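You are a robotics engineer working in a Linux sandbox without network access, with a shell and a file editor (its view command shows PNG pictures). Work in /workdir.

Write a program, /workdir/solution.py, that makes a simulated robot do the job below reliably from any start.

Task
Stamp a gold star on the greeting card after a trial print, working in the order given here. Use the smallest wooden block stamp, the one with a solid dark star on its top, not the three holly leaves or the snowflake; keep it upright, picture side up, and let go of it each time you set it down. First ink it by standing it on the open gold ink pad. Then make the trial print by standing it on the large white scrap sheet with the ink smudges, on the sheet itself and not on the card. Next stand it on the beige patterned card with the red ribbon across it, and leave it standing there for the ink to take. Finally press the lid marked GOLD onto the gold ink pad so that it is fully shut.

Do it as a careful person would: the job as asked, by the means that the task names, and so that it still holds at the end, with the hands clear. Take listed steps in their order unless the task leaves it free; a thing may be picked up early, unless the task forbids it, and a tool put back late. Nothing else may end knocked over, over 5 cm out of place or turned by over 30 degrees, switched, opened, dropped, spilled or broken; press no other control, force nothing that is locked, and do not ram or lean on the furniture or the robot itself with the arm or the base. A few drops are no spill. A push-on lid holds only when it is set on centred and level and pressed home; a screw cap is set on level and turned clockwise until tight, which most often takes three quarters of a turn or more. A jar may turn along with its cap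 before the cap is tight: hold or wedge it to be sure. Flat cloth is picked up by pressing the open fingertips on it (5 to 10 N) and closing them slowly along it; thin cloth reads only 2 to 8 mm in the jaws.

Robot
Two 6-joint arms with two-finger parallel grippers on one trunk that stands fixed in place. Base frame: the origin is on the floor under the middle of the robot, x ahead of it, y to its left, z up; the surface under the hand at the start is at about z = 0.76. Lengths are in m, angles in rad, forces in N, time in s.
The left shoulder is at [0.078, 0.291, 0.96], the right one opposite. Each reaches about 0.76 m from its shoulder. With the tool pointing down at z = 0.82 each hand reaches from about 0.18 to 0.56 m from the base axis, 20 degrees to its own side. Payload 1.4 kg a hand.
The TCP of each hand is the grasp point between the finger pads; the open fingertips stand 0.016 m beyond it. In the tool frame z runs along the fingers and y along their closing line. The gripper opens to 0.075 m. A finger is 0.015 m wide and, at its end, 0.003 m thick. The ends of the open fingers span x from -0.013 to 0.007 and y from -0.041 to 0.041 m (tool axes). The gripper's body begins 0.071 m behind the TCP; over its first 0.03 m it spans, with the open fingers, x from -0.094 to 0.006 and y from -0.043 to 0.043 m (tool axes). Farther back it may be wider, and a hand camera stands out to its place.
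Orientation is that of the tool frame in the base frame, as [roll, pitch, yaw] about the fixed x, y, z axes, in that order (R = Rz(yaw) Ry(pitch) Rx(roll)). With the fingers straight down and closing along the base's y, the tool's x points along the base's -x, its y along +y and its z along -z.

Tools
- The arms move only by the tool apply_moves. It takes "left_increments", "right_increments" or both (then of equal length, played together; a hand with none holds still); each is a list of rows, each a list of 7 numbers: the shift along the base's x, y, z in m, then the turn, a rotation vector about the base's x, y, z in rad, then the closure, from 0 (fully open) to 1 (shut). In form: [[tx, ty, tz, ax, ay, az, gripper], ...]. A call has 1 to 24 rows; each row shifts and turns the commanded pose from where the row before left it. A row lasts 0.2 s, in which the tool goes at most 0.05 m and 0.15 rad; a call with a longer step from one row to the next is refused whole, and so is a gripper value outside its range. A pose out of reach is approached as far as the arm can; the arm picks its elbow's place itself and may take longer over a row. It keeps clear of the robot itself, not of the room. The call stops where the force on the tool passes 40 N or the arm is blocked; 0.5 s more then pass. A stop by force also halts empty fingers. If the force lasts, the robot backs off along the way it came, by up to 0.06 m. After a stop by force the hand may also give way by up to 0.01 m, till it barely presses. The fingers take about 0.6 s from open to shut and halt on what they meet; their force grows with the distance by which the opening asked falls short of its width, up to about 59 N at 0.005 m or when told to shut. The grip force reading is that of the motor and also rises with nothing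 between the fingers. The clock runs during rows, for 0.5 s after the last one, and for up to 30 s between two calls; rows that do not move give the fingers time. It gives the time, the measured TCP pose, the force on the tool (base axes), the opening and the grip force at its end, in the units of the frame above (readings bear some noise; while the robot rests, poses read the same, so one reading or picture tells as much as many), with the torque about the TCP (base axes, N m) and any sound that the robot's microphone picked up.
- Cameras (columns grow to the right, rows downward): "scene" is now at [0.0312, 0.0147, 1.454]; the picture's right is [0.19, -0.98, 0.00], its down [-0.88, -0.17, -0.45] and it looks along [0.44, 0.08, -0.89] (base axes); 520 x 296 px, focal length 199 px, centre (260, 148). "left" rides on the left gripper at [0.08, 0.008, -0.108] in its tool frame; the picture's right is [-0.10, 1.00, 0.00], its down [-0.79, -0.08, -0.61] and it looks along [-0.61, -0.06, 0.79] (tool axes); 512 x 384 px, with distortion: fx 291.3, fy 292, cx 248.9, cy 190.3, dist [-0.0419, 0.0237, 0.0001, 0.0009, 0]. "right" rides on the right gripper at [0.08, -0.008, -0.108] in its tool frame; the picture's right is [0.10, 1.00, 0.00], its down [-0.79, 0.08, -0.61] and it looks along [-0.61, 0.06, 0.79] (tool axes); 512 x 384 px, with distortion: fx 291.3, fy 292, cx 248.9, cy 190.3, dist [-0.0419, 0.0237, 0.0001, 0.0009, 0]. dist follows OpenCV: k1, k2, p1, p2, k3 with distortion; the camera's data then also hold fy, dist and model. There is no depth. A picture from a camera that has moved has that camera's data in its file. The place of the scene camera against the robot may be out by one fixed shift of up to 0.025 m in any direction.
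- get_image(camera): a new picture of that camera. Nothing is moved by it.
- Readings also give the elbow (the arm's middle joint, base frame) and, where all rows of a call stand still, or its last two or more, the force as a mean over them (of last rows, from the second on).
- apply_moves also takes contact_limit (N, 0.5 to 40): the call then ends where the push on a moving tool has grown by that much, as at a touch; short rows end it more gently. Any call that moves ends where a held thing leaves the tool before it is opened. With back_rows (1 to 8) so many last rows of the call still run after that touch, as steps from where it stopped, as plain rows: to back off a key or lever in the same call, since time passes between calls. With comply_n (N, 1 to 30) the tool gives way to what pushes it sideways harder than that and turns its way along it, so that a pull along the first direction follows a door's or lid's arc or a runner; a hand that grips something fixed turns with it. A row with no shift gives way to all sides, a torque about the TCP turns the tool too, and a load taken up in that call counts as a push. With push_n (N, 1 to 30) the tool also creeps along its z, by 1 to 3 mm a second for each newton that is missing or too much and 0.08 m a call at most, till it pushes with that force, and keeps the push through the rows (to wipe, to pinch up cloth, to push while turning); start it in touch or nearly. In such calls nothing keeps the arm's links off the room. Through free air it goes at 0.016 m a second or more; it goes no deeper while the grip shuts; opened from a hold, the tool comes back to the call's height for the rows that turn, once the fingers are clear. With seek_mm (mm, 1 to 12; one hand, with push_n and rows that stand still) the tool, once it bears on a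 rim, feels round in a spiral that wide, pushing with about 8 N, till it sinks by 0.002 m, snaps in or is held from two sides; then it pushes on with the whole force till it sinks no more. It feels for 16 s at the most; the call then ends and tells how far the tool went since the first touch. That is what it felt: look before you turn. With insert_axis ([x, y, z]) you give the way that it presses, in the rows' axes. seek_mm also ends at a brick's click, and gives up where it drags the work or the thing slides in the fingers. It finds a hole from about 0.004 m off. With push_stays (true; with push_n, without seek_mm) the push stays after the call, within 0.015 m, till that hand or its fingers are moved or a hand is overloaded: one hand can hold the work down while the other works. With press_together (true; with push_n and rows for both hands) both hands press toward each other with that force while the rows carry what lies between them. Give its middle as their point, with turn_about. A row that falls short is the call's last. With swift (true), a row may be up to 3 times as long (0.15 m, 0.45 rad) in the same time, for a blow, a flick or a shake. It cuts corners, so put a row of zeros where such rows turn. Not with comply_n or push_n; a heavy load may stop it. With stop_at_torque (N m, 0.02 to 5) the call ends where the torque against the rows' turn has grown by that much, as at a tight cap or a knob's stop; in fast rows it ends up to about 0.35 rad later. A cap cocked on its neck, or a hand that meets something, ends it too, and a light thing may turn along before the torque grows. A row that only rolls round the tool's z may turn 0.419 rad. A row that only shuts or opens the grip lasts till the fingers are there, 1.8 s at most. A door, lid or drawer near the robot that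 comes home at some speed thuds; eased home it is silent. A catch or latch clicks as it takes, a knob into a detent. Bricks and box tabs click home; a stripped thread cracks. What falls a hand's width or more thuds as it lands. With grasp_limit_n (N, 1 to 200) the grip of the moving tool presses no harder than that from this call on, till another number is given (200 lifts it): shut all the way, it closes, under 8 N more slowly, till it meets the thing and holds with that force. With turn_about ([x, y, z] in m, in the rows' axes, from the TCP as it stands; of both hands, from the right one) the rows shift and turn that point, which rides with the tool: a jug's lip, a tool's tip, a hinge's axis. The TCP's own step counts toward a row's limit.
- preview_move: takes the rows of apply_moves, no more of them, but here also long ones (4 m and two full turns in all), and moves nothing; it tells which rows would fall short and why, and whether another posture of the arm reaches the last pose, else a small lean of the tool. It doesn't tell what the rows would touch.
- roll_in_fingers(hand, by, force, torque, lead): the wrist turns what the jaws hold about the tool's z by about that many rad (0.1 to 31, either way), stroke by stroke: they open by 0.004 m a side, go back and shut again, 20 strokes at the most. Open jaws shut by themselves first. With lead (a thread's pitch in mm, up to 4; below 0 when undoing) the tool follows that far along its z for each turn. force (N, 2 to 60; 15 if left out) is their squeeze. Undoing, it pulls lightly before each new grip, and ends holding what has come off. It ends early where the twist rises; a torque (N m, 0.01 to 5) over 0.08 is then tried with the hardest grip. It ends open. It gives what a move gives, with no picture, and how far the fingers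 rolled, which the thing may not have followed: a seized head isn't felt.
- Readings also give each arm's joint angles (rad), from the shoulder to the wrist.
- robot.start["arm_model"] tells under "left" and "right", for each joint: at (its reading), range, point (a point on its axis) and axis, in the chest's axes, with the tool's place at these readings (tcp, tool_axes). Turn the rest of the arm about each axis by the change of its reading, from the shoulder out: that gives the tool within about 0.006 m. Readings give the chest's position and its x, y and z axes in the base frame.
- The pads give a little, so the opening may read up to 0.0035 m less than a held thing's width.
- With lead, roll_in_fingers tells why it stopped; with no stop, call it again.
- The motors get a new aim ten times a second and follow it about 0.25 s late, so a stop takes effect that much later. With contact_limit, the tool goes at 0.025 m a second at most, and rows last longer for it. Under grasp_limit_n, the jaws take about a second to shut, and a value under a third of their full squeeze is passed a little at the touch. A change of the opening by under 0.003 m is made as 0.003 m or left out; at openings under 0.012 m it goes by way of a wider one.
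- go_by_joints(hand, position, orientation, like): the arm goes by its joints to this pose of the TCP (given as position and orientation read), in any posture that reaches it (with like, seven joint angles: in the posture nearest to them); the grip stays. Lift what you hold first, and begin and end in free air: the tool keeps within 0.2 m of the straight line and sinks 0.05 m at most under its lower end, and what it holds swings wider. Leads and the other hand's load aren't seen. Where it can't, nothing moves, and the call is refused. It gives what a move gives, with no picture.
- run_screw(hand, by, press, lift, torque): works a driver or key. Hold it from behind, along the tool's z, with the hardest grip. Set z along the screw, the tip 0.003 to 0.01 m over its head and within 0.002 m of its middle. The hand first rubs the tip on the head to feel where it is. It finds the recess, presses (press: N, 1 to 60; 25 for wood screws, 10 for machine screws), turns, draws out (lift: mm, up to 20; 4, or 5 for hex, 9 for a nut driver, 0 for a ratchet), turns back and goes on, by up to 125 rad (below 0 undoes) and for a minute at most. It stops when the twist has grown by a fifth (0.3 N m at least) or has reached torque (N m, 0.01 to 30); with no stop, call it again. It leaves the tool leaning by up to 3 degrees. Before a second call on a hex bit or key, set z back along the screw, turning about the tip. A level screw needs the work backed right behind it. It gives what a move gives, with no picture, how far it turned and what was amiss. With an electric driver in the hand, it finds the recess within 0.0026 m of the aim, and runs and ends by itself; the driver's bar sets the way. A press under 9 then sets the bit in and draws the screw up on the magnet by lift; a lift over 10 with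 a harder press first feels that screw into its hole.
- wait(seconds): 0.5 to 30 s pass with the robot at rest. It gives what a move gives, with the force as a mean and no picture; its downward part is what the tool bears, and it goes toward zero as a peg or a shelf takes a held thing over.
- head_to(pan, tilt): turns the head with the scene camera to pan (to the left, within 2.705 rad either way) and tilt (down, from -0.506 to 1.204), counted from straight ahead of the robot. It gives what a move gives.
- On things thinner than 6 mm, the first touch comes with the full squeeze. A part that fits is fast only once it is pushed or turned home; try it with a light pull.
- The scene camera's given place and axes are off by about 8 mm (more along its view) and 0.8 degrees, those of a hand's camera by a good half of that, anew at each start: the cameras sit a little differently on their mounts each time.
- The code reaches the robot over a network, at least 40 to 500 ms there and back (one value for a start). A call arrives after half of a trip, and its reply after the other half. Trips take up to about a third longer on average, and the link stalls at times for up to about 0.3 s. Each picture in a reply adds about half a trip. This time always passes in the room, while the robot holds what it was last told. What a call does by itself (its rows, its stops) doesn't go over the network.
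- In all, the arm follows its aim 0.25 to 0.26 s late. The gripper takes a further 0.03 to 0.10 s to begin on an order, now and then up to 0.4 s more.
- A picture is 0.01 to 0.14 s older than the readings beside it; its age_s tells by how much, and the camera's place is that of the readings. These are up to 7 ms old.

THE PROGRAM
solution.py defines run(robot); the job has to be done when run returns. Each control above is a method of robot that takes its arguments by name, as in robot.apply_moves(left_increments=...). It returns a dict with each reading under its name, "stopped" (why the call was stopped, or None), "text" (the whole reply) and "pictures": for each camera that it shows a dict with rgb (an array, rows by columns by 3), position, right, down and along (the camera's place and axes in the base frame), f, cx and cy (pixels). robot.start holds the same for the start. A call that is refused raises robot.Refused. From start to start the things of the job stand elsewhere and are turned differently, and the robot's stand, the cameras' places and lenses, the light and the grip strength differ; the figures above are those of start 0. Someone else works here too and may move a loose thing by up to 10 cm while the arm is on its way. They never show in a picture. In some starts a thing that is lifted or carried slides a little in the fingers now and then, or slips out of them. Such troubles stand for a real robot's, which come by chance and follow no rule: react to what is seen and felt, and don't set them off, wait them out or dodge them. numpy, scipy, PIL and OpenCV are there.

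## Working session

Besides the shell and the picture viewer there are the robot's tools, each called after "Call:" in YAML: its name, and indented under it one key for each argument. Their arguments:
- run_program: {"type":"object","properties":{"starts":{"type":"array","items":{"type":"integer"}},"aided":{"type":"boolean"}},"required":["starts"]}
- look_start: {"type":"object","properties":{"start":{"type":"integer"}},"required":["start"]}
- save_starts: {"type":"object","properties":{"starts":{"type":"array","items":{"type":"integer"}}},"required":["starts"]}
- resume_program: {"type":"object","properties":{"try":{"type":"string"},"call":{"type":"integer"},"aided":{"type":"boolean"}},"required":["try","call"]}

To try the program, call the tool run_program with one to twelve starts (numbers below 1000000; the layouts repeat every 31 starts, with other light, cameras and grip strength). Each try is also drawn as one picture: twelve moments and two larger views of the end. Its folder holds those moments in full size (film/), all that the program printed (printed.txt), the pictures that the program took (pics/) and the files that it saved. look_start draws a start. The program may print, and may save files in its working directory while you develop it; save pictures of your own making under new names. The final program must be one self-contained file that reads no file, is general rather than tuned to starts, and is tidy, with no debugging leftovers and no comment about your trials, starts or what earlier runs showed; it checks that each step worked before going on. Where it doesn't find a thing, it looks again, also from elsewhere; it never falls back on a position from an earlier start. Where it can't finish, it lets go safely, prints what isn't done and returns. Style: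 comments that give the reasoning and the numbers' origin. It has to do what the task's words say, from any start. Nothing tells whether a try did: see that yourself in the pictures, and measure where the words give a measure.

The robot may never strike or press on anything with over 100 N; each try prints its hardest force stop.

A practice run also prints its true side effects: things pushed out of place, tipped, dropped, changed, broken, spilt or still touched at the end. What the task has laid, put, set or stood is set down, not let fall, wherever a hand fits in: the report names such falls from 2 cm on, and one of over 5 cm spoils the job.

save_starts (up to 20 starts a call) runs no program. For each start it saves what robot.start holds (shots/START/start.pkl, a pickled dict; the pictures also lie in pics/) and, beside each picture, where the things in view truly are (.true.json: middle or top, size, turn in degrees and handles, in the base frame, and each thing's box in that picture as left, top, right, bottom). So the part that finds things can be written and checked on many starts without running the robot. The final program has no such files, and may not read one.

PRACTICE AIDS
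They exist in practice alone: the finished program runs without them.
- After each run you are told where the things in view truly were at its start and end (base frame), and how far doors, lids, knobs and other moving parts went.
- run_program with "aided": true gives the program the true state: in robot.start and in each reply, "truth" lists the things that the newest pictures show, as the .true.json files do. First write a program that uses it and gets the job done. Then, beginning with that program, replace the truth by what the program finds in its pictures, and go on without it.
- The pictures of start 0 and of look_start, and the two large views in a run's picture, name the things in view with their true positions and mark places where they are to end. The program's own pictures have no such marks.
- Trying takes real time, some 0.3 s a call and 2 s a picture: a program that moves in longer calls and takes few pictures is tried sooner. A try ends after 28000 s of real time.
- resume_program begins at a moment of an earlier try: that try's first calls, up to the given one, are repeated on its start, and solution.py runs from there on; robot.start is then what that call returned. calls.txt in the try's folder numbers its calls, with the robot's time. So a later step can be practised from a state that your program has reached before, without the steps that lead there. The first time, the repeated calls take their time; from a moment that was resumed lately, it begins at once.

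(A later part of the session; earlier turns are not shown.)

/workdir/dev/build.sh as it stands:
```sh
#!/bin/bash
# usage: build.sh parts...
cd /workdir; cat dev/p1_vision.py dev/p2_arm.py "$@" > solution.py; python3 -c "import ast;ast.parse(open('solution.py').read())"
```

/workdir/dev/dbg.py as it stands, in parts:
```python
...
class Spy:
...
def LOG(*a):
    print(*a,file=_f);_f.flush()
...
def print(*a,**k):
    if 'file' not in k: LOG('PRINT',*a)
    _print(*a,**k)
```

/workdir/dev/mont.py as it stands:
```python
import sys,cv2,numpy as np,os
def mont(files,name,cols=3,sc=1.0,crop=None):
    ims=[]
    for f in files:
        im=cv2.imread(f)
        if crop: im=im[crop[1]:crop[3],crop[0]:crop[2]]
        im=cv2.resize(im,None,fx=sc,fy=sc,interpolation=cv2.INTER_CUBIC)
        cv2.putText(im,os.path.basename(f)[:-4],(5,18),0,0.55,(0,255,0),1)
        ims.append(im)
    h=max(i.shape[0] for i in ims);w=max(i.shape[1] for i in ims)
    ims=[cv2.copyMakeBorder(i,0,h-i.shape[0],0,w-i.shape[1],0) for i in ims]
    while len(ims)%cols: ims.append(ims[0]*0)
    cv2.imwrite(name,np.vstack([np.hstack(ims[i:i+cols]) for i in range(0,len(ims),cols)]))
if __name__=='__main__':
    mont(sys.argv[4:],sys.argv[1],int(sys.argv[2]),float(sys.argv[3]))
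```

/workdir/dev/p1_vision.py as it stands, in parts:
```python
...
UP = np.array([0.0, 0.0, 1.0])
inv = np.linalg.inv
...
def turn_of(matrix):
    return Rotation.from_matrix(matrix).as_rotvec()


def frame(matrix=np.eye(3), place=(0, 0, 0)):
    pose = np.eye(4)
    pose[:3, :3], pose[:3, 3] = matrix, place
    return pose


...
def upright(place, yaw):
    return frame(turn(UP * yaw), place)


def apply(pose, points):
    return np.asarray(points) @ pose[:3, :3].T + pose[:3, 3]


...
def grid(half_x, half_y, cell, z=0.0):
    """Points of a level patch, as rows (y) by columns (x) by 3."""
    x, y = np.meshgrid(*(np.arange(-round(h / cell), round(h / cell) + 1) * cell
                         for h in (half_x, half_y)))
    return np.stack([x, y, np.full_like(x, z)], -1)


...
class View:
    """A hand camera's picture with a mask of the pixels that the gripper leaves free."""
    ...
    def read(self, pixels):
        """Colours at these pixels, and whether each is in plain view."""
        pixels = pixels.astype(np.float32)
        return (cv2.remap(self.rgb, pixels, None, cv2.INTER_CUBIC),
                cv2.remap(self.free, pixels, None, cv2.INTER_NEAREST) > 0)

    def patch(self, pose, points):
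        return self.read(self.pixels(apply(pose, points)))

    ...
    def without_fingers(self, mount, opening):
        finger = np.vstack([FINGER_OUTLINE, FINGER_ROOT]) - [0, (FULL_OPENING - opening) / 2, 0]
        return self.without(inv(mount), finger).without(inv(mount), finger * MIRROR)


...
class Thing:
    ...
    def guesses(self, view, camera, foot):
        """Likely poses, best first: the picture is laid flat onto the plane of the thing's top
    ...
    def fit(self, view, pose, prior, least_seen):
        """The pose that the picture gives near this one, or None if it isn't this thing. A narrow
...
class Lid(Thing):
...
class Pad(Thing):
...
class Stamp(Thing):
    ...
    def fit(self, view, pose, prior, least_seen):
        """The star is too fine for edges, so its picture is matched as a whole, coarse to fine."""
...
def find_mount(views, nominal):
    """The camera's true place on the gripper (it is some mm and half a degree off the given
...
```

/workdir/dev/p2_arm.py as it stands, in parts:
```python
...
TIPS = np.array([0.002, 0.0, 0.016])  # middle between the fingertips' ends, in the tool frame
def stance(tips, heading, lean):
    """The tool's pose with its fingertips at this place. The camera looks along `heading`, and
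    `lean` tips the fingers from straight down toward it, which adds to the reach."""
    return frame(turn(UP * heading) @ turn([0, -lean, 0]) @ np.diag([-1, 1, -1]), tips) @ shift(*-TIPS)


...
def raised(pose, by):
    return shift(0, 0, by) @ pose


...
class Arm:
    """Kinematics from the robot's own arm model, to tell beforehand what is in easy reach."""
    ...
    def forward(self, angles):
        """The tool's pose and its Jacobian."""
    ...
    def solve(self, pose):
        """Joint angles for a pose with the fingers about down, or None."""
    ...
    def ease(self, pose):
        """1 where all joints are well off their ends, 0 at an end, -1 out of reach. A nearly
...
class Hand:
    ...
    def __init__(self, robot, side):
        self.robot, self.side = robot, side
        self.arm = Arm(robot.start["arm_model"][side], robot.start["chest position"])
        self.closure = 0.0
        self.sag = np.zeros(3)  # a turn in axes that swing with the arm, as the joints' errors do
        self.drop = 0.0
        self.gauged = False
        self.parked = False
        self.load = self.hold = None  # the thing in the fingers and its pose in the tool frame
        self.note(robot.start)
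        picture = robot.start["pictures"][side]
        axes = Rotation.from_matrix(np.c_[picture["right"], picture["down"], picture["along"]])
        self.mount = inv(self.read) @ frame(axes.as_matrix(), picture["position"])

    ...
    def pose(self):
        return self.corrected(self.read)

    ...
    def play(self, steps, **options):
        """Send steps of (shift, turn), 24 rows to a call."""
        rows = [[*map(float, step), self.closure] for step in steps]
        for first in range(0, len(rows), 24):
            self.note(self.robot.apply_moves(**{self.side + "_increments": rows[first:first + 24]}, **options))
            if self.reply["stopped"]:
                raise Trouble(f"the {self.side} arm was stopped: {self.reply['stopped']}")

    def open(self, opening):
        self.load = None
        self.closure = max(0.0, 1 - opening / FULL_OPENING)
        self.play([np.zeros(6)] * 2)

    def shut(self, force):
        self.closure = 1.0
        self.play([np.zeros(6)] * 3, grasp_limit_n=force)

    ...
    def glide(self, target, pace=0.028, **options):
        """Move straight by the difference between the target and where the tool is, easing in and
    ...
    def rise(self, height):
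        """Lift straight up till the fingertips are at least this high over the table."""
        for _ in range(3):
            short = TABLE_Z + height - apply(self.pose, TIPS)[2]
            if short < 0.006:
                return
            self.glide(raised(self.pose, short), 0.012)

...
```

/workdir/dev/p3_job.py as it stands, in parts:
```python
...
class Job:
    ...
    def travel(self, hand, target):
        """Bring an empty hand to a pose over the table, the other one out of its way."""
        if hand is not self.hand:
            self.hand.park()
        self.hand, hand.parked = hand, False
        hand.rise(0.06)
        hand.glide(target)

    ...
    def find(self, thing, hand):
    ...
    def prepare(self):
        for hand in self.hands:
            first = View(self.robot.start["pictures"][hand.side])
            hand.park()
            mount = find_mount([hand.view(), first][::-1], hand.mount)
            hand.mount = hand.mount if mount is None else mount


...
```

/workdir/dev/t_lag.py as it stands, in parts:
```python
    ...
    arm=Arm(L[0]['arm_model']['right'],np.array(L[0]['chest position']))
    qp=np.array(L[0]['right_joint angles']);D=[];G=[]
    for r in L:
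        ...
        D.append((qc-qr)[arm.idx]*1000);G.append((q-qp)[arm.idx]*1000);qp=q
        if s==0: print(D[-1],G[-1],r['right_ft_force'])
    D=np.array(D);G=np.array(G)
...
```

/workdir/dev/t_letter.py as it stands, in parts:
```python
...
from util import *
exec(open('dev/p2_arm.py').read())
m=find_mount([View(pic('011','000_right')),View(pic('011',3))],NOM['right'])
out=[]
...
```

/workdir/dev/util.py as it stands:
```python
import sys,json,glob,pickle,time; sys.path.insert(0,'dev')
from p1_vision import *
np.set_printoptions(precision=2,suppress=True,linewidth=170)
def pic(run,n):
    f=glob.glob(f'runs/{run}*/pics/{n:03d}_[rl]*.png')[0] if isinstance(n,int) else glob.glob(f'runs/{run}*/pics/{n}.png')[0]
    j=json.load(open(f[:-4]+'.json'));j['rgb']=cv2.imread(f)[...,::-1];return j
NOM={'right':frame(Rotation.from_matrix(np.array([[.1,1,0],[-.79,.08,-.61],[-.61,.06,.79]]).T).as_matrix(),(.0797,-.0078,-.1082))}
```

View /workdir/runs/012_start2/film.png

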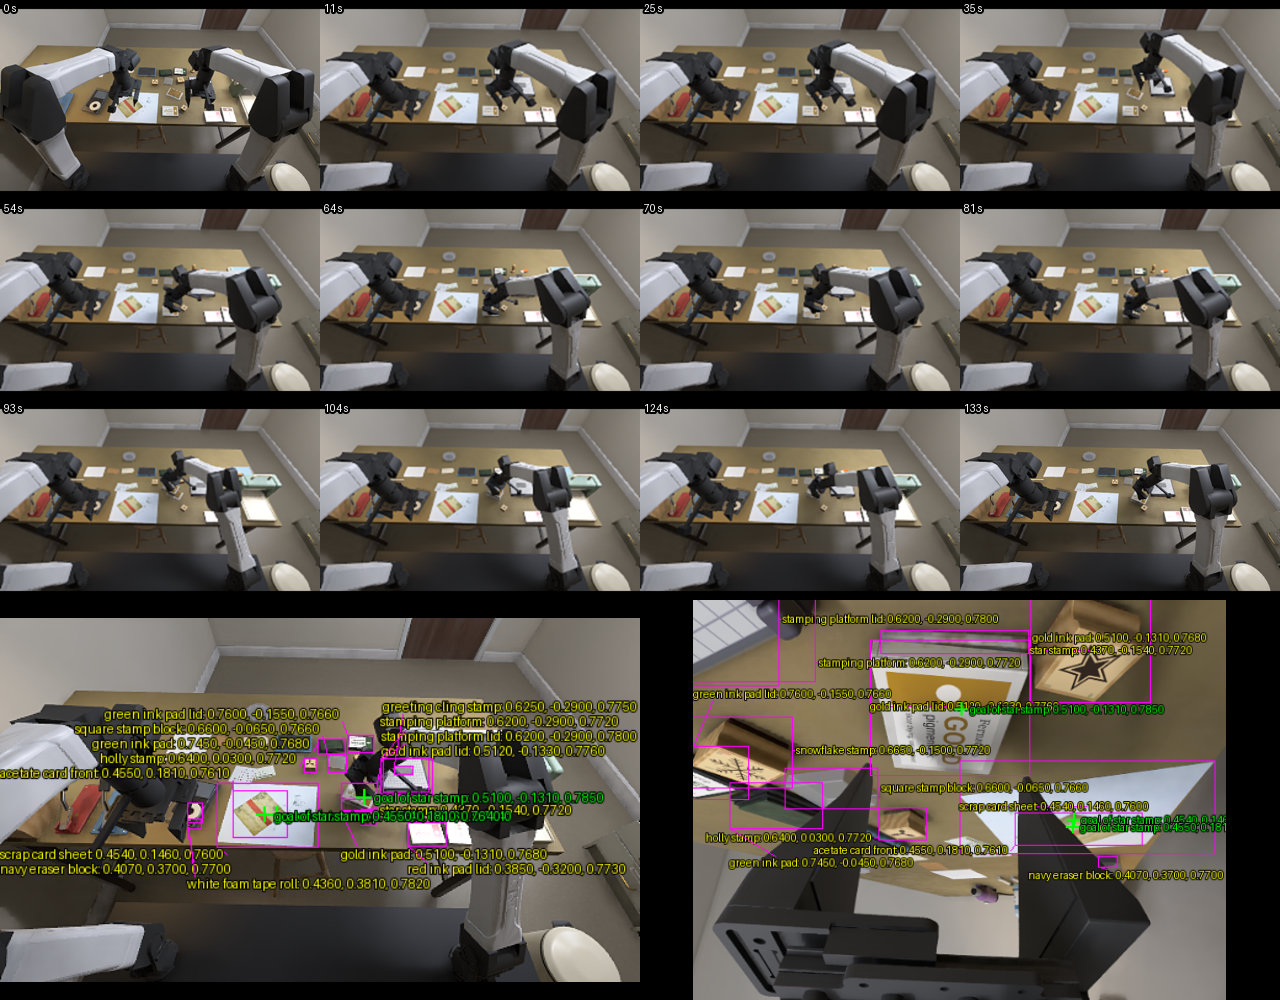

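```bash
cd /workdir && ls runs/012_start2/pics | tail -22 | grep png | tr '\n' ' '; tail -12 runs/012_start2/calls.txt; P=runs/012_start2/pics; python3 dev/mont.py /tmp/m.png 3 1.1 $(ls $P/*.png | tail -4) $(ls runs/012_start0/pics/*.png | tail -2)
```

```text
076_right.png 078_right.png 080_right.png 083_right.png 085_right.png 087_right.png 090_right.png 092_right.png 095_right.png 097_right.png 103_right.png 74 103.9 s get_image
75 105.3 s apply_moves
76 105.5 s get_image
77 124.0 s apply_moves
78 124.2 s get_image
79 126.1 s apply_moves
80 126.3 s get_image
81 127.8 s apply_moves
82 129.5 s apply_moves
83 130.9 s apply_moves
84 132.4 s apply_moves
85 132.6 s get_image
```

View /tmp/m.png

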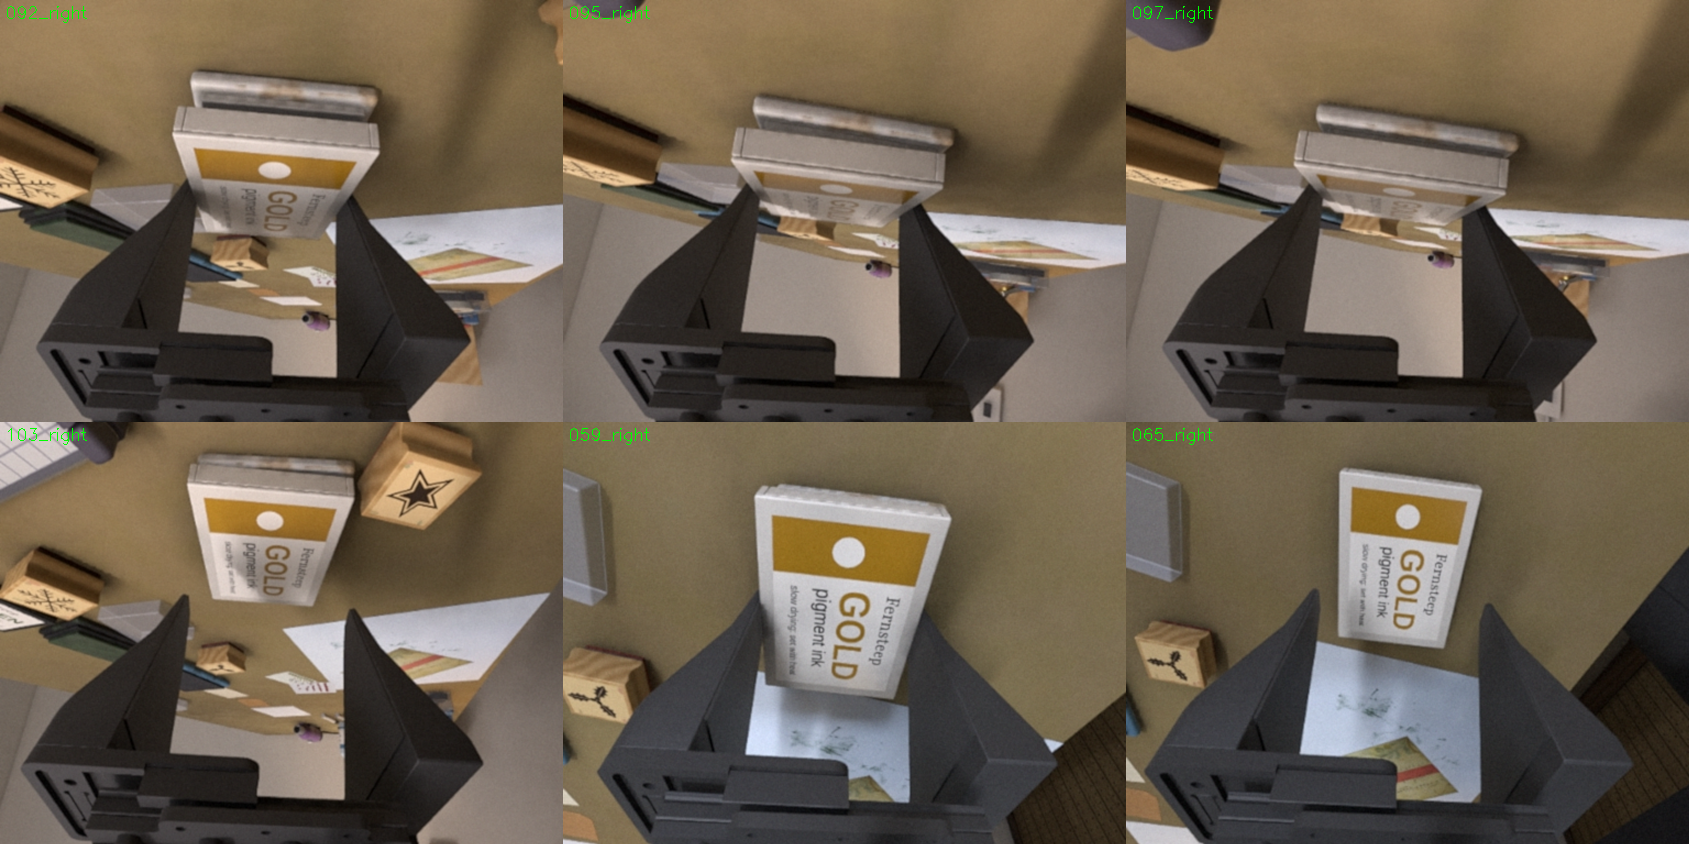

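```bash
cd /workdir && cat > dev/t_wall.py <<'E'
import sys; sys.path.insert(0,'dev')
from util import *
exec(open('dev/p2_arm.py').read())
R='012_start2'
import os
fs=sorted(glob.glob(f'runs/{R}/pics/*_right.png'));print([os.path.basename(f)[:3] for f in fs])
m=find_mount([View(pic(R,'000_right')),View(pic(R,3))],NOM['right'])
out=[]
for n in (76,92):
    hold0=inv(stance([0,0,0.0036],0,0.52))@upright([0,0,0],0)
    p_=pic(R,n);v=View(p_).without_fingers(m,0.0675);th=Lid()
    p=th.fit(v,inv(m)@hold0,lambda p:np.zeros(1),0.4);print(th.quality)
    g=grid(0.040,0.022,0.0001);G=np.stack([np.full(g.shape[:2],-0.048),-g[...,0],-g[...,1]-0.004],-1)
    v.rgb=p_['rgb'].astype(np.float32)
    rgb,free=v.patch(p,G);d=np.clip(rgb,0,255).astype(np.uint8)[...,::-1].copy()
    b=rgb[100:160,:,2].mean(0)
    print([((i-400)/10) for i in range(20,780) if b[i]==b[i-12:i+13].min() and b[i]<b[i-12:i+13].mean()-3])
    for x in range(-40,41,2): cv2.line(d,(400+x*10,0),(400+x*10,20 if x%10==0 else 8),(0,0,255),1)
    out.append(d)
cv2.imwrite('/tmp/m.png',np.vstack(out))
E
python3 dev/t_wall.py
```

```text
['000', '003', '010', '011', '015', '016', '019', '020', '023', '024', '029', '031', '034', '036', '038', '040', '042', '045', '047', '054', '057', '059', '061', '063', '066', '068', '073', '076', '078', '080', '083', '085', '087', '090', '092', '095', '097', '103']
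(np.float64(0.8867924528301887), np.float64(0.7989949748743719), np.float32(0.6472356), np.float32(0.64535075))
[-30.9, 31.5, 35.0]
(np.float64(0.9430379746835443), np.float64(0.7939698492462312), np.float32(0.6565969), np.float32(0.6470132))
[-35.1, -31.1, 31.5, 35.1]
```

View /tmp/m.png

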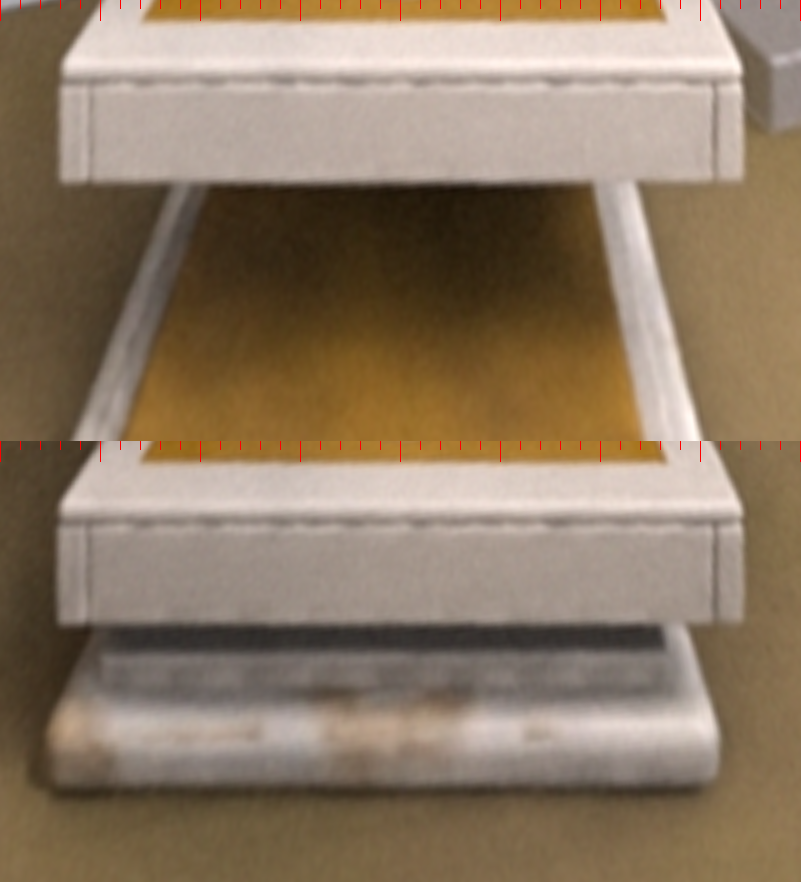

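```bash
cd /workdir && cat > dev/t_lip.py <<'E'
import sys; sys.path.insert(0,'dev')
from util import *
exec(open('dev/p2_arm.py').read())
out=[]
import os
for R,ns in (('010',range(10,90)),):
  m=find_mount([View(pic(R,'000_right')),View(pic(R,3))],NOM['right'])
  for f in sorted(glob.glob(f'runs/{R}*/pics/*_right.png')):
    n=int(os.path.basename(f)[:3])
    if n not in ns: continue
    p_=pic(R,n);v=View(p_).without_fingers(m,0.075);th=Pad()
    cam=frame(Rotation.from_matrix(np.c_[p_['right'],p_['down'],p_['along']]).as_matrix(),p_['position'])
    if np.linalg.norm(cam[:3,3]-[0.462,-0.063,0.768])>0.27: continue
    for g in th.guesses(v,cam,0.76):
        p=th.fit(v,inv(cam)@g,lambda p:np.zeros(1),0.55)
        if p is not None: break
    else: continue
    print(n,inv(p)[:3,3]*1000)
    v.rgb=p_['rgb'].astype(np.float32)
    rgb,free=v.patch(p,grid(0.054,0.04,0.0002,0.012));d=np.clip((rgb-60)*1.6,0,255).astype(np.uint8)[::-1,:,::-1].copy()
    for x in range(-50,51,2): cv2.line(d,(270+x*5,0),(270+x*5,14 if x%10==0 else 6),(0,0,255),1)
    for y in range(-40,41,2): cv2.line(d,(0,200+y*5),(14 if y%10==0 else 6,200+y*5),(0,0,255),1)
    for sx in (-1,1):
        for sy in (-1,1): cv2.drawMarker(d,(270+sx*43*5,200+sy*29*5),(0,255,0),0,9)
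    cv2.putText(d,str(n),(30,40),0,0.6,(0,255,0))
    out.append(d)
out=out[:9]
while len(out)%3: out.append(out[0]*0)
cv2.imwrite('/tmp/m.png',np.vstack([np.hstack(out[i:i+3]) for i in range(0,len(out),3)]))
E
python3 dev/t_lip.py
```

```text
49 [-49.45  98.1  173.74]
65 [-43.84  84.06 215.39]
74 [-55.65 101.4  128.11]
77 [-54.31 104.13 126.75]
```

View /tmp/m.png

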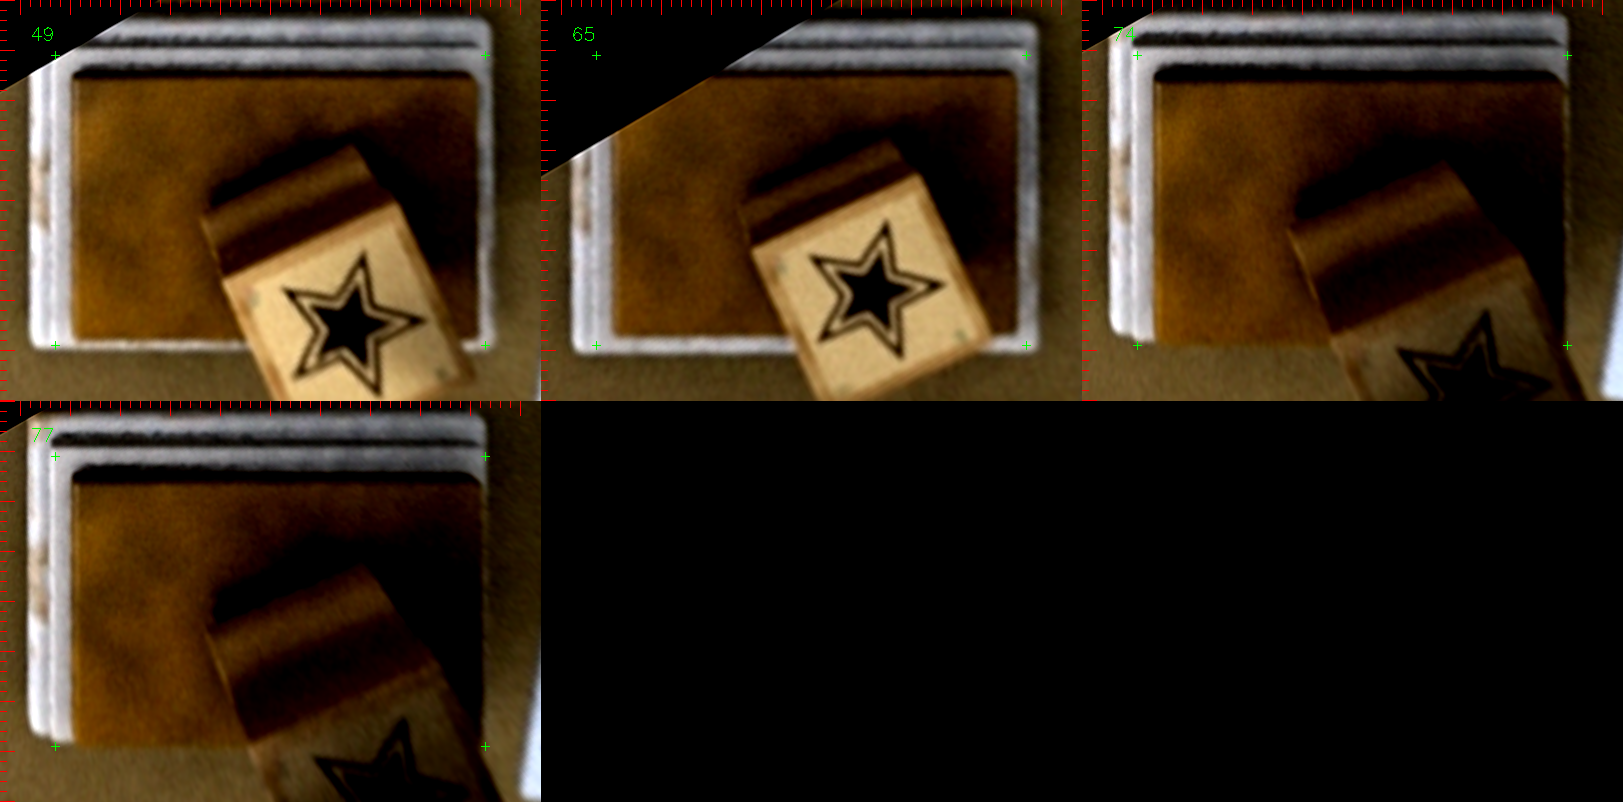

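```bash
cd /workdir
cat > dev/x2.py <<'E'
import pickle
def run(robot):
    robot=Spy(robot);job=Job(robot);job.prepare();hand=job.right
    job.find(job.pad,hand);job.find(job.pad,hand)
    K=np.array([80,80,80,10,10,10.]);D=[]
    def q(): return np.array(hand.reply['right_joint angles'])[hand.arm.joints]
    def st(tag):
        r=hand.reply
        LOG(tag,apply(hand.pose,TIPS)*1000-[0,0,760],'rot',np.degrees(turn_of(hand.pose[:3,:3]@T[:3,:3].T)),'F',r['right_ft_force'],r['right_ft_torque'],'q',np.round(q()*1000).astype(int))
    for place,head,lean in (((0.45,0.06),0.8,0.0),((0.53,0.03),1.1,0.45)):
        T=stance([*place,0.76],head,lean)
        job.travel(hand,raised(T,0.06));hand.shut(25)
        for h in (0.02,0.008,0.0,-0.003): hand.glide(raised(T,h),0.006)
        st('touch')
        q0=q();P0,J=hand.arm.forward(q0);r=P0[:3,:3]@TIPS
        dq=(J.T@np.r_[-UP,np.cross(r,-UP)])/K
        last=P0;f0=0
        for f in (5,10,15,20,25,20,10,0):
            rows=[]
            for g in np.linspace(f0,f,5)[1:]:
                P1=hand.arm.forward(q0+dq*g)[0];rows.append(np.r_[P1[:3,3]-last[:3,3],turn_of(P1[:3,:3]@last[:3,:3].T)]);last=P1
            f0=f
            try: hand.play(rows+[np.zeros(6)]*2)
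            except Trouble as e: LOG(e);break
            st('f %d cmd %s'%(f,(last[:3,3]-P0[:3,3])*1000))
            D.append((f,q0+dq*f,q(),hand.reply['right_ft_force'],hand.reply['right_ft_torque'],hand.arm.forward(q())[1]))
        hand.rise(0.06);st('up')
    pickle.dump(D,open('stiff.pkl','wb'))
E
dev/build.sh dev/p3_job.py dev/dbg.py dev/x2.py
```

```text
(no output)
```

Call:
run_program:
  starts: [0]
  aided: true

```text
start 0: the program crashed; ended at 57 s after 28 calls; force stops 1, the hardest at 40 N; side effects: none; picture: runs/013_start0/film.png
truly, at the start (base frame, m): star stamp middle [0.544, -0.174, 0.772], turned -86.0 degrees; gold ink pad middle [0.462, -0.063, 0.768], turned 97.0 degrees; scrap card sheet middle [0.404, 0.146, 0.76], turned 88.0 degrees; acetate card front middle [0.405, 0.181, 0.761], turned 43.0 degrees; brown ink pad lid middle [0.35, -0.415, 0.773], turned 178.0 degrees; brown ink pad middle [0.35, -0.415, 0.768], turned 178.0 degrees; embossing machine crank middle [0.525, -0.456, 0.906], turned to 0.0 degrees (shut 0.0, open 360.0); embossing machine roller middle [0.525, -0.595, 0.824], turned to 0.0 degrees (shut 0.0, open 360.0); embossing machine middle [0.525, -0.595, 0.849], turned 90.0 degrees; red ink pad lid middle [0.335, -0.32, 0.773], turned 92.0 degrees; red ink pad middle [0.335, -0.32, 0.768], turned 92.0 degrees; navy eraser block middle [0.357, 0.37, 0.77], turned 76.0 degrees; white foam tape roll middle [0.386, 0.381, 0.782], turned 77.0 degrees; gold ink pad lid middle [0.37, -0.07, 0.766], turned 90.0 degrees; gold border sticker middle [0.547, 0.184, 0.761], turned 108.0 degrees; grey sanding block middle [0.469, 0.37, 0.78], turned 78.0 degrees
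truly, at the end (base frame, m): star stamp middle [0.544, -0.174, 0.772], turned -86.0 degrees; gold ink pad middle [0.462, -0.063, 0.768], turned 97.0 degrees; scrap card sheet middle [0.404, 0.146, 0.76], turned 88.0 degrees; acetate card front middle [0.405, 0.181, 0.761], turned 43.0 degrees; holly stamp middle [0.59, 0.03, 0.772], turned 90.0 degrees; square stamp block middle [0.61, -0.065, 0.766], turned 81.0 degrees; gold border sticker middle [0.547, 0.184, 0.761], turned 108.0 degrees; green ink pad middle [0.695, -0.045, 0.768], turned 96.0 degrees; gem sticker sheet middle [0.565, 0.188, 0.76], turned 108.0 degrees; stamp scrubbing pad middle [0.7, 0.095, 0.767], turned 90.0 degrees; snowflake stamp middle [0.615, -0.15, 0.772], turned 102.0 degrees; gold ink pad lid middle [0.37, -0.07, 0.766], turned 90.0 degrees; pearl sticker sheet middle [0.551, 0.257, 0.76], turned 80.0 degrees; navy eraser block middle [0.357, 0.37, 0.77], turned 76.0 degrees; white foam tape roll middle [0.386, 0.381, 0.782], turned 77.0 degrees; cream gift tag middle [0.715, 0.24, 0.76], turned -173.0 degrees
truly, parts that move: embossing machine crank turns from 0 (shut) to 360 (open) degrees: 0 at the start, 0 to 0 on the way, 0 at the end; embossing machine roller turns from 0 (shut) to 360 (open) degrees: 0 at the start, 0 to 0 on the way, 0 at the end; stamping platform lid turns from 0 (shut) to 115 (open) degrees: -0.2 at the start, -0.2 to -0.2 on the way, -0.2 at the end
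Traceback (most recent call last):
  File "solution.py", line 1116, in run
    for h in (0.02,0.008,0.0,-0.003): hand.glide(raised(T,h),0.006)
                                      ~~~~~~~~~~^^^^^^^^^^^^^^^^^^^
  File "solution.py", line 694, in glide
    self.play([np.r_[way * share, turn_of(after @ before.T)]
    ~~~~~~~~~^^^^^^^^^^^^^^^^^^^^^^^^^^^^^^^^^^^^^^^^^^^^^^^
  File "solution.py", line 664, in play
    raise Trouble(f"the {self.side} arm was stopped: {self.reply['stopped']}")
<run_path>.Trouble: the right arm was stopped: stopped in row 9 (right hand): the arm was blocked; the commanded pose is now the measured one
```

```bash
cd /workdir && cut -c1-230 $(ls -d runs/* | tail -1)/log.txt | tail -32
```

```text
 #7 r tips [ 335.1 -121.1  194.6] h32 sag [-0.6  1.9] d-2.5 MISS Lid [367.9 -65.8 -0.0 y90.2 t0.0] q[1.0, 1.0, 0.73, 0.67] Pad [460.8 -58.0 -1.6 y97.7 t1.2] q[0.85, 1.0, 0.56, 0.65, 0.95] Card None q[0.25, 0.57] Stamp None q[0.0] 
 #8 r tips [ 335.1 -121.1  195. ] h32 sag [-0.6  2.1] d-2.9 OK Pad [460.4 -58.8 -2.1 y97.7 t1.2] q[0.85, 1.0, 0.57, 0.66, 0.95] 
 #10 r tips [459.4 -58.  109. ] h31 sag [-0.5  2. ] d1.0 OK Card [405.7 188.3 1.0 y42.7 t0.2] q[1.0, 0.63, 0.91] Stamp [545.0 -169.1 -0.1 y-86.6 t0.0] q[0.99, 0.63] 
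 #11 r tips [459.4 -58.  108.9] h31 sag [-0.5  1.9] d1.1 OK Pad [462.2 -56.9 0.0 y96.9 t0.0] q[0.89, 0.97, 0.57, 0.64, 0.94] 
   #12 t=26.4 {} [459.6  14.9 864.1] [-5.0, -3.9, 1.8] 0.075 ["right hand out of reach, approached as far as the arm can: row 3 (row 3: the arm can't take that pose from this posture; short by 0.011 m and 0.017 rad)"]
   #13 t=31.1 {'grasp_limit_n': 25} [462.5  16.6 853.3] [-0.2, 1.0, 0.2] 0.0 []
   #14 t=32.6 {} [460.   17.5 847.9] [-1.6, -0.8, 0.0] 0.0 ["right hand out of reach, approached as far as the arm can: row 4 (row 4: the arm can't take that pose from this posture; short by 0.006 m and 0.017 rad)"]
   #15 t=34.2 {} [453.9  18.8 835.7] [-3.3, -1.8, 1.5] 0.0 ["right hand out of reach, approached as far as the arm can: row 4 (row 4: the arm can't take that pose from this posture; short by 0.008 m and 0.017 rad)"]
   #16 t=35.5 {} [451.   18.1 831.8] [0.2, 0.1, -0.7] 0.0 ["right hand out of reach, approached as far as the arm can: row 3 (row 3: the arm can't take that pose from this posture; short by 0.006 m and 0.0 rad)"]
   #17 t=36.8 {} [451.3  20.8 832.7] [0.2, 0.3, -0.2] 0.0 ["right hand out of reach, approached as far as the arm can: row 3 (row 3: the arm can't take that pose from this posture; short by 0.005 m and 0.017 rad)"]
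touch [450.8  20.3  55.5] rot [ 3.  -3.3 -4.6] F [0.2, 0.3, -0.2] [0.08, -0.03, -0.02] q [ 686 1332  264 1433 1560  -33]
f 5 cmd [ -3.8  -3.1 -18.1] [443.9  15.3  41.1] rot [ 1.5 -1.5 -4.3] F [-5.0, -4.1, 1.0] [0.06, -0.04, -0.07] q [ 688 1311  368 1393 1560  -37]
f 10 cmd [ -8.1  -6.7 -36.1] [439.6  12.4  14.3] rot [-0.   0.2 -4.1] F [-0.5, -0.1, -2.1] [0.12, -0.12, -0.04] q [ 688 1393  314 1405 1560  -38]
   #20 t=42.1 {} [438.9  11.8 780.4] [2.1, 2.1, 0.5] 0.0 ['stops so far: 1, the hardest at 40 N', 'stopped in row 4 (right hand): the force on the tool passed its limit at 40 N (the readings are from after the stop); the commanded
the right arm was stopped: stopped in row 4 (right hand): the force on the tool passed its limit at 40 N (the readings are from after the stop); the commanded pose is now the measured one
   #21 t=43.6 {} [438.3   9.8 796.2] [0.7, 0.9, -3.4] 0.0 ['right hand out of reach, approached as far as the arm can: row 4 (row 4: joint 4 at its end (1 is at the shoulder); short by 0.015 m and 0.0 rad)', 'stops so far: 1, the 
   #22 t=44.7 {} [435.5   7.9 813.3] [-0.3, 1.2, -3.5] 0.0 ['right hand out of reach, approached as far as the arm can: row 2 (row 2: joint 4 at its end (1 is at the shoulder); short by 0.008 m and 0.0 rad)', 'stops so far: 1, the
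   #23 t=45.6 {} [435.6   8.3 831.3] [0.5, -0.8, -3.1] 0.0 ['right hand out of reach, approached as far as the arm can: row 1 (row 1: joint 4 at its end (1 is at the shoulder); short by 0.005 m and 0.0 rad)', 'stops so far: 1, the
up [434.    6.9  54.2] rot [-0.2  0.4 -4.1] F [0.5, -0.8, -3.1] [0.04, -0.09, 0.01] q [ 688 1356  229 1531 1559  -40]
   #24 t=48.3 {} [522.4  25.7 828.8] [-9.7, -5.4, -6.1] 0.0 ['stops so far: 1, the hardest at 40 N']
   #25 t=49.6 {'grasp_limit_n': 25} [521.2  24.9 826.6] [-9.8, -5.4, -5.8] 0.0 ['stops so far: 1, the hardest at 40 N']
   #26 t=51.5 {} [540.1  31.8 826.5] [-3.7, -0.5, 0.7] 0.0 ['stops so far: 1, the hardest at 40 N']
   #27 t=53.8 {} [541.1  31.7 824.6] [-2.3, -1.6, 1.2] 0.0 ['stops so far: 1, the hardest at 40 N']
   #28 t=56.8 {} [540.9  31.9 824.8] [-4.0, -2.1, -1.3] 0.0 ['stops so far: 2, the hardest at 40 N', 'stopped in row 9 (right hand): the arm was blocked; the commanded pose is now the measured one']
```

```bash
cd /workdir && cat dev/t_reach.py; grep '#2[4-8]' $(ls -d runs/* | tail -1)/log.txt | cut -c1-400; python3 - <<'E'
import sys,pickle; sys.path.insert(0,'dev')
from util import *
exec(open('dev/p2_arm.py').read())
S=pickle.load(open('shots/0/start.pkl','rb'))
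A=Arm(S['arm_model']['right'],S['chest position']);print(A.range.T,A.points,A.axes)
for pl,h,l in (((0.45,0.06),0.8,0),((0.53,0.03),1.1,0.45),((0.40,0.03),0.8,0),((0.48,0.03),1.1,0.4),((0.462,-0.063),1.69,0)):
    T=stance([*pl,0.76],h,l);print(pl,A.ease(T),A.solve(T))
E
```

```text
import sys,pickle,json,glob; sys.path.insert(0,'dev')
from kin import *
np.set_printoptions(precision=2,suppress=True,linewidth=170)
Ls={}
for s in range(31):
    d=pickle.load(open(f'shots/{s}/start.pkl','rb'))
    T={}
    for f in glob.glob(f'shots/{s}/pics/*.true.json'):
        j=json.load(open(f)); j=j if isinstance(j,list) else j.get('things',j)
        for t in j: T[t['name']]=t
    Ls[s]=T
    arms={h:Arm(d['arm_model'][h],np.array(d['chest position'])) for h in('right','left')}
    pad=T['gold ink pad'];sh=np.array(T['scrap card sheet']['centre'][:2]);st=T.get('star stamp')
    lid=np.array(T['gold ink pad lid']['centre'][:2]) if 'gold ink pad lid' in T else sh+[-0.034,-0.216]
    def el(h,xy,z,hd,lean):
        R=tool(hd,np.radians(lean));q,e=arms[h].ik(np.r_[xy,z]-R@[0.002,0,0.016],R)
        return q[3] if e<1e-3 and abs(q[6])<2 else 0
    o=[]
    for lean in(0,10,20):
        o.append(max(min(el('right',pad['centre'][:2],z,np.radians(pad['yaw'])+k*np.pi,lean) for z in(0.77,0.80)) for k in(0,1)))
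    o2=[max(el('right',st['centre'][:2],0.77,np.radians(st['yaw'])+k*np.pi/2,lean) for k in range(4)) for lean in (0,10,20)] if st else 0
    o3=[el('right',lid,0.765,np.pi/2,lean) for lean in (0,10,20)]
    print(s,'pad',pad['centre'][:2],pad['yaw'],np.array(o),'stamp',st and st['centre'][:2],np.array(o2),'lid',np.array(o3),'sheet',sh,np.array(d['chest position']))
pickle.dump(Ls,open('dev/layouts.pkl','wb'))
   #24 t=48.3 {} [522.4  25.7 828.8] [-9.7, -5.4, -6.1] 0.0 ['stops so far: 1, the hardest at 40 N']
   #25 t=49.6 {'grasp_limit_n': 25} [521.2  24.9 826.6] [-9.8, -5.4, -5.8] 0.0 ['stops so far: 1, the hardest at 40 N']
   #26 t=51.5 {} [540.1  31.8 826.5] [-3.7, -0.5, 0.7] 0.0 ['stops so far: 1, the hardest at 40 N']
   #27 t=53.8 {} [541.1  31.7 824.6] [-2.3, -1.6, 1.2] 0.0 ['stops so far: 1, the hardest at 40 N']
   #28 t=56.8 {} [540.9  31.9 824.8] [-4.0, -2.1, -1.3] 0.0 ['stops so far: 2, the hardest at 40 N', 'stopped in row 9 (right hand): the arm was blocked; the commanded pose is now the measured one']
[[-2.58 -1.54  0.24 -1.54  0.03 -2.06]
 [ 3.02  2.06  3.05  1.54  3.11  2.06]] [[ 0.06 -0.3   0.92]
 [ 0.08 -0.31  0.96]
 [ 0.17 -0.38  1.2 ]
 [ 0.37 -0.52  1.18]
 [ 0.41 -0.55  1.11]
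 [ 0.37 -0.52  1.07]] [[ 0.    0.    1.  ]
 [ 0.58  0.82  0.  ]
 [ 0.58  0.82  0.  ]
 [ 0.58  0.82  0.  ]
 [-0.82  0.58 -0.01]
 [ 0.   -0.02 -1.  ]]
(0.45, 0.06) -1.0 None
(0.53, 0.03) 0.7135374240455381 [ 0.58  1.19  0.81  0.75  1.35 -0.48]
(0.4, 0.03) 0.5700202781195141 [ 0.77  1.24  0.7   1.21  1.57 -0.03]
(0.48, 0.03) 1.0 [ 0.64  1.02  1.14  0.63  1.4  -0.43]
(0.462, -0.063) 1.0 [ 0.62  1.04  1.09  1.02  1.57 -1.07]
```

View /workdir/runs/013_start0/film.png

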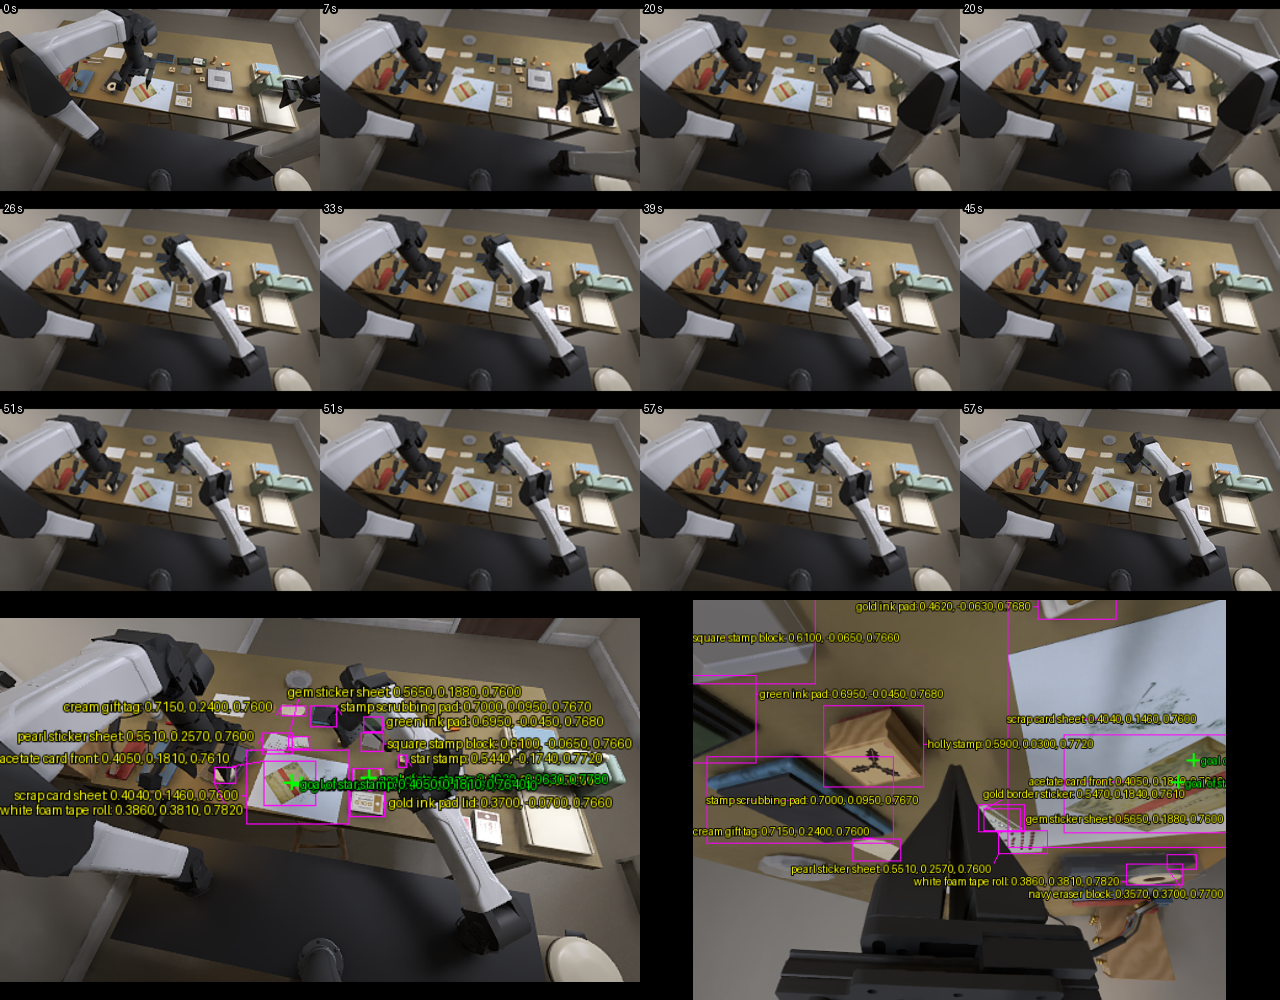

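```bash
cd /workdir; sed -i 's/(((0.45,0.06),0.8,0.0),((0.53,0.03),1.1,0.45))/(((0.37,0.025),1.3,0.0),((0.48,0.03),1.1,0.4))/' dev/x2.py && dev/build.sh dev/p3_job.py dev/dbg.py dev/x2.py
```

```text
(no output)
```

Call:
run_program:
  starts: [0]
  aided: true

```text
start 0: the program ran to its end; ended at 79 s after 40 calls; force stops 0; side effects: none; picture: runs/014_start0/film.png
truly, at the start (base frame, m): star stamp middle [0.544, -0.174, 0.772], turned -86.0 degrees; gold ink pad middle [0.462, -0.063, 0.768], turned 97.0 degrees; scrap card sheet middle [0.404, 0.146, 0.76], turned 88.0 degrees; acetate card front middle [0.405, 0.181, 0.761], turned 43.0 degrees; brown ink pad lid middle [0.35, -0.415, 0.773], turned 178.0 degrees; brown ink pad middle [0.35, -0.415, 0.768], turned 178.0 degrees; embossing machine crank middle [0.525, -0.456, 0.906], turned to 0.0 degrees (shut 0.0, open 360.0); embossing machine roller middle [0.525, -0.595, 0.824], turned to 0.0 degrees (shut 0.0, open 360.0); embossing machine middle [0.525, -0.595, 0.849], turned 90.0 degrees; red ink pad lid middle [0.335, -0.32, 0.773], turned 92.0 degrees; red ink pad middle [0.335, -0.32, 0.768], turned 92.0 degrees; navy eraser block middle [0.357, 0.37, 0.77], turned 76.0 degrees; white foam tape roll middle [0.386, 0.381, 0.782], turned 77.0 degrees; gold ink pad lid middle [0.37, -0.07, 0.766], turned 90.0 degrees; gold border sticker middle [0.547, 0.184, 0.761], turned 108.0 degrees; grey sanding block middle [0.469, 0.37, 0.78], turned 78.0 degrees
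truly, at the end (base frame, m): star stamp middle [0.544, -0.174, 0.772], turned -86.0 degrees; gold ink pad middle [0.462, -0.063, 0.768], turned 97.0 degrees; scrap card sheet middle [0.405, 0.148, 0.76], turned 88.0 degrees; acetate card front middle [0.406, 0.183, 0.761], turned 43.0 degrees; holly stamp middle [0.59, 0.03, 0.772], turned 90.0 degrees; gold ink pad lid middle [0.37, -0.07, 0.766], turned 90.0 degrees; square stamp block middle [0.61, -0.065, 0.766], turned 81.0 degrees; gold border sticker middle [0.547, 0.185, 0.761], turned 107.0 degrees; gem sticker sheet middle [0.565, 0.189, 0.76], turned 107.0 degrees; snowflake stamp middle [0.615, -0.15, 0.772], turned 102.0 degrees; green ink pad middle [0.695, -0.045, 0.768], turned 96.0 degrees; navy eraser block middle [0.357, 0.37, 0.77], turned 76.0 degrees; stamp scrubbing pad middle [0.7, 0.095, 0.767], turned 90.0 degrees; white foam tape roll middle [0.386, 0.381, 0.782], turned 77.0 degrees; pearl sticker sheet middle [0.551, 0.258, 0.76], turned 79.0 degrees; clear plastic tray middle [0.43, 0.387, 0.775], turned 76.0 degrees
truly, parts that move: embossing machine crank turns from 0 (shut) to 360 (open) degrees: 0 at the start, 0 to 0 on the way, 0 at the end; embossing machine roller turns from 0 (shut) to 360 (open) degrees: 0 at the start, 0 to 0 on the way, 0 at the end; stamping platform lid turns from 0 (shut) to 115 (open) degrees: -0.2 at the start, -0.2 to -0.2 on the way, -0.2 at the end
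```

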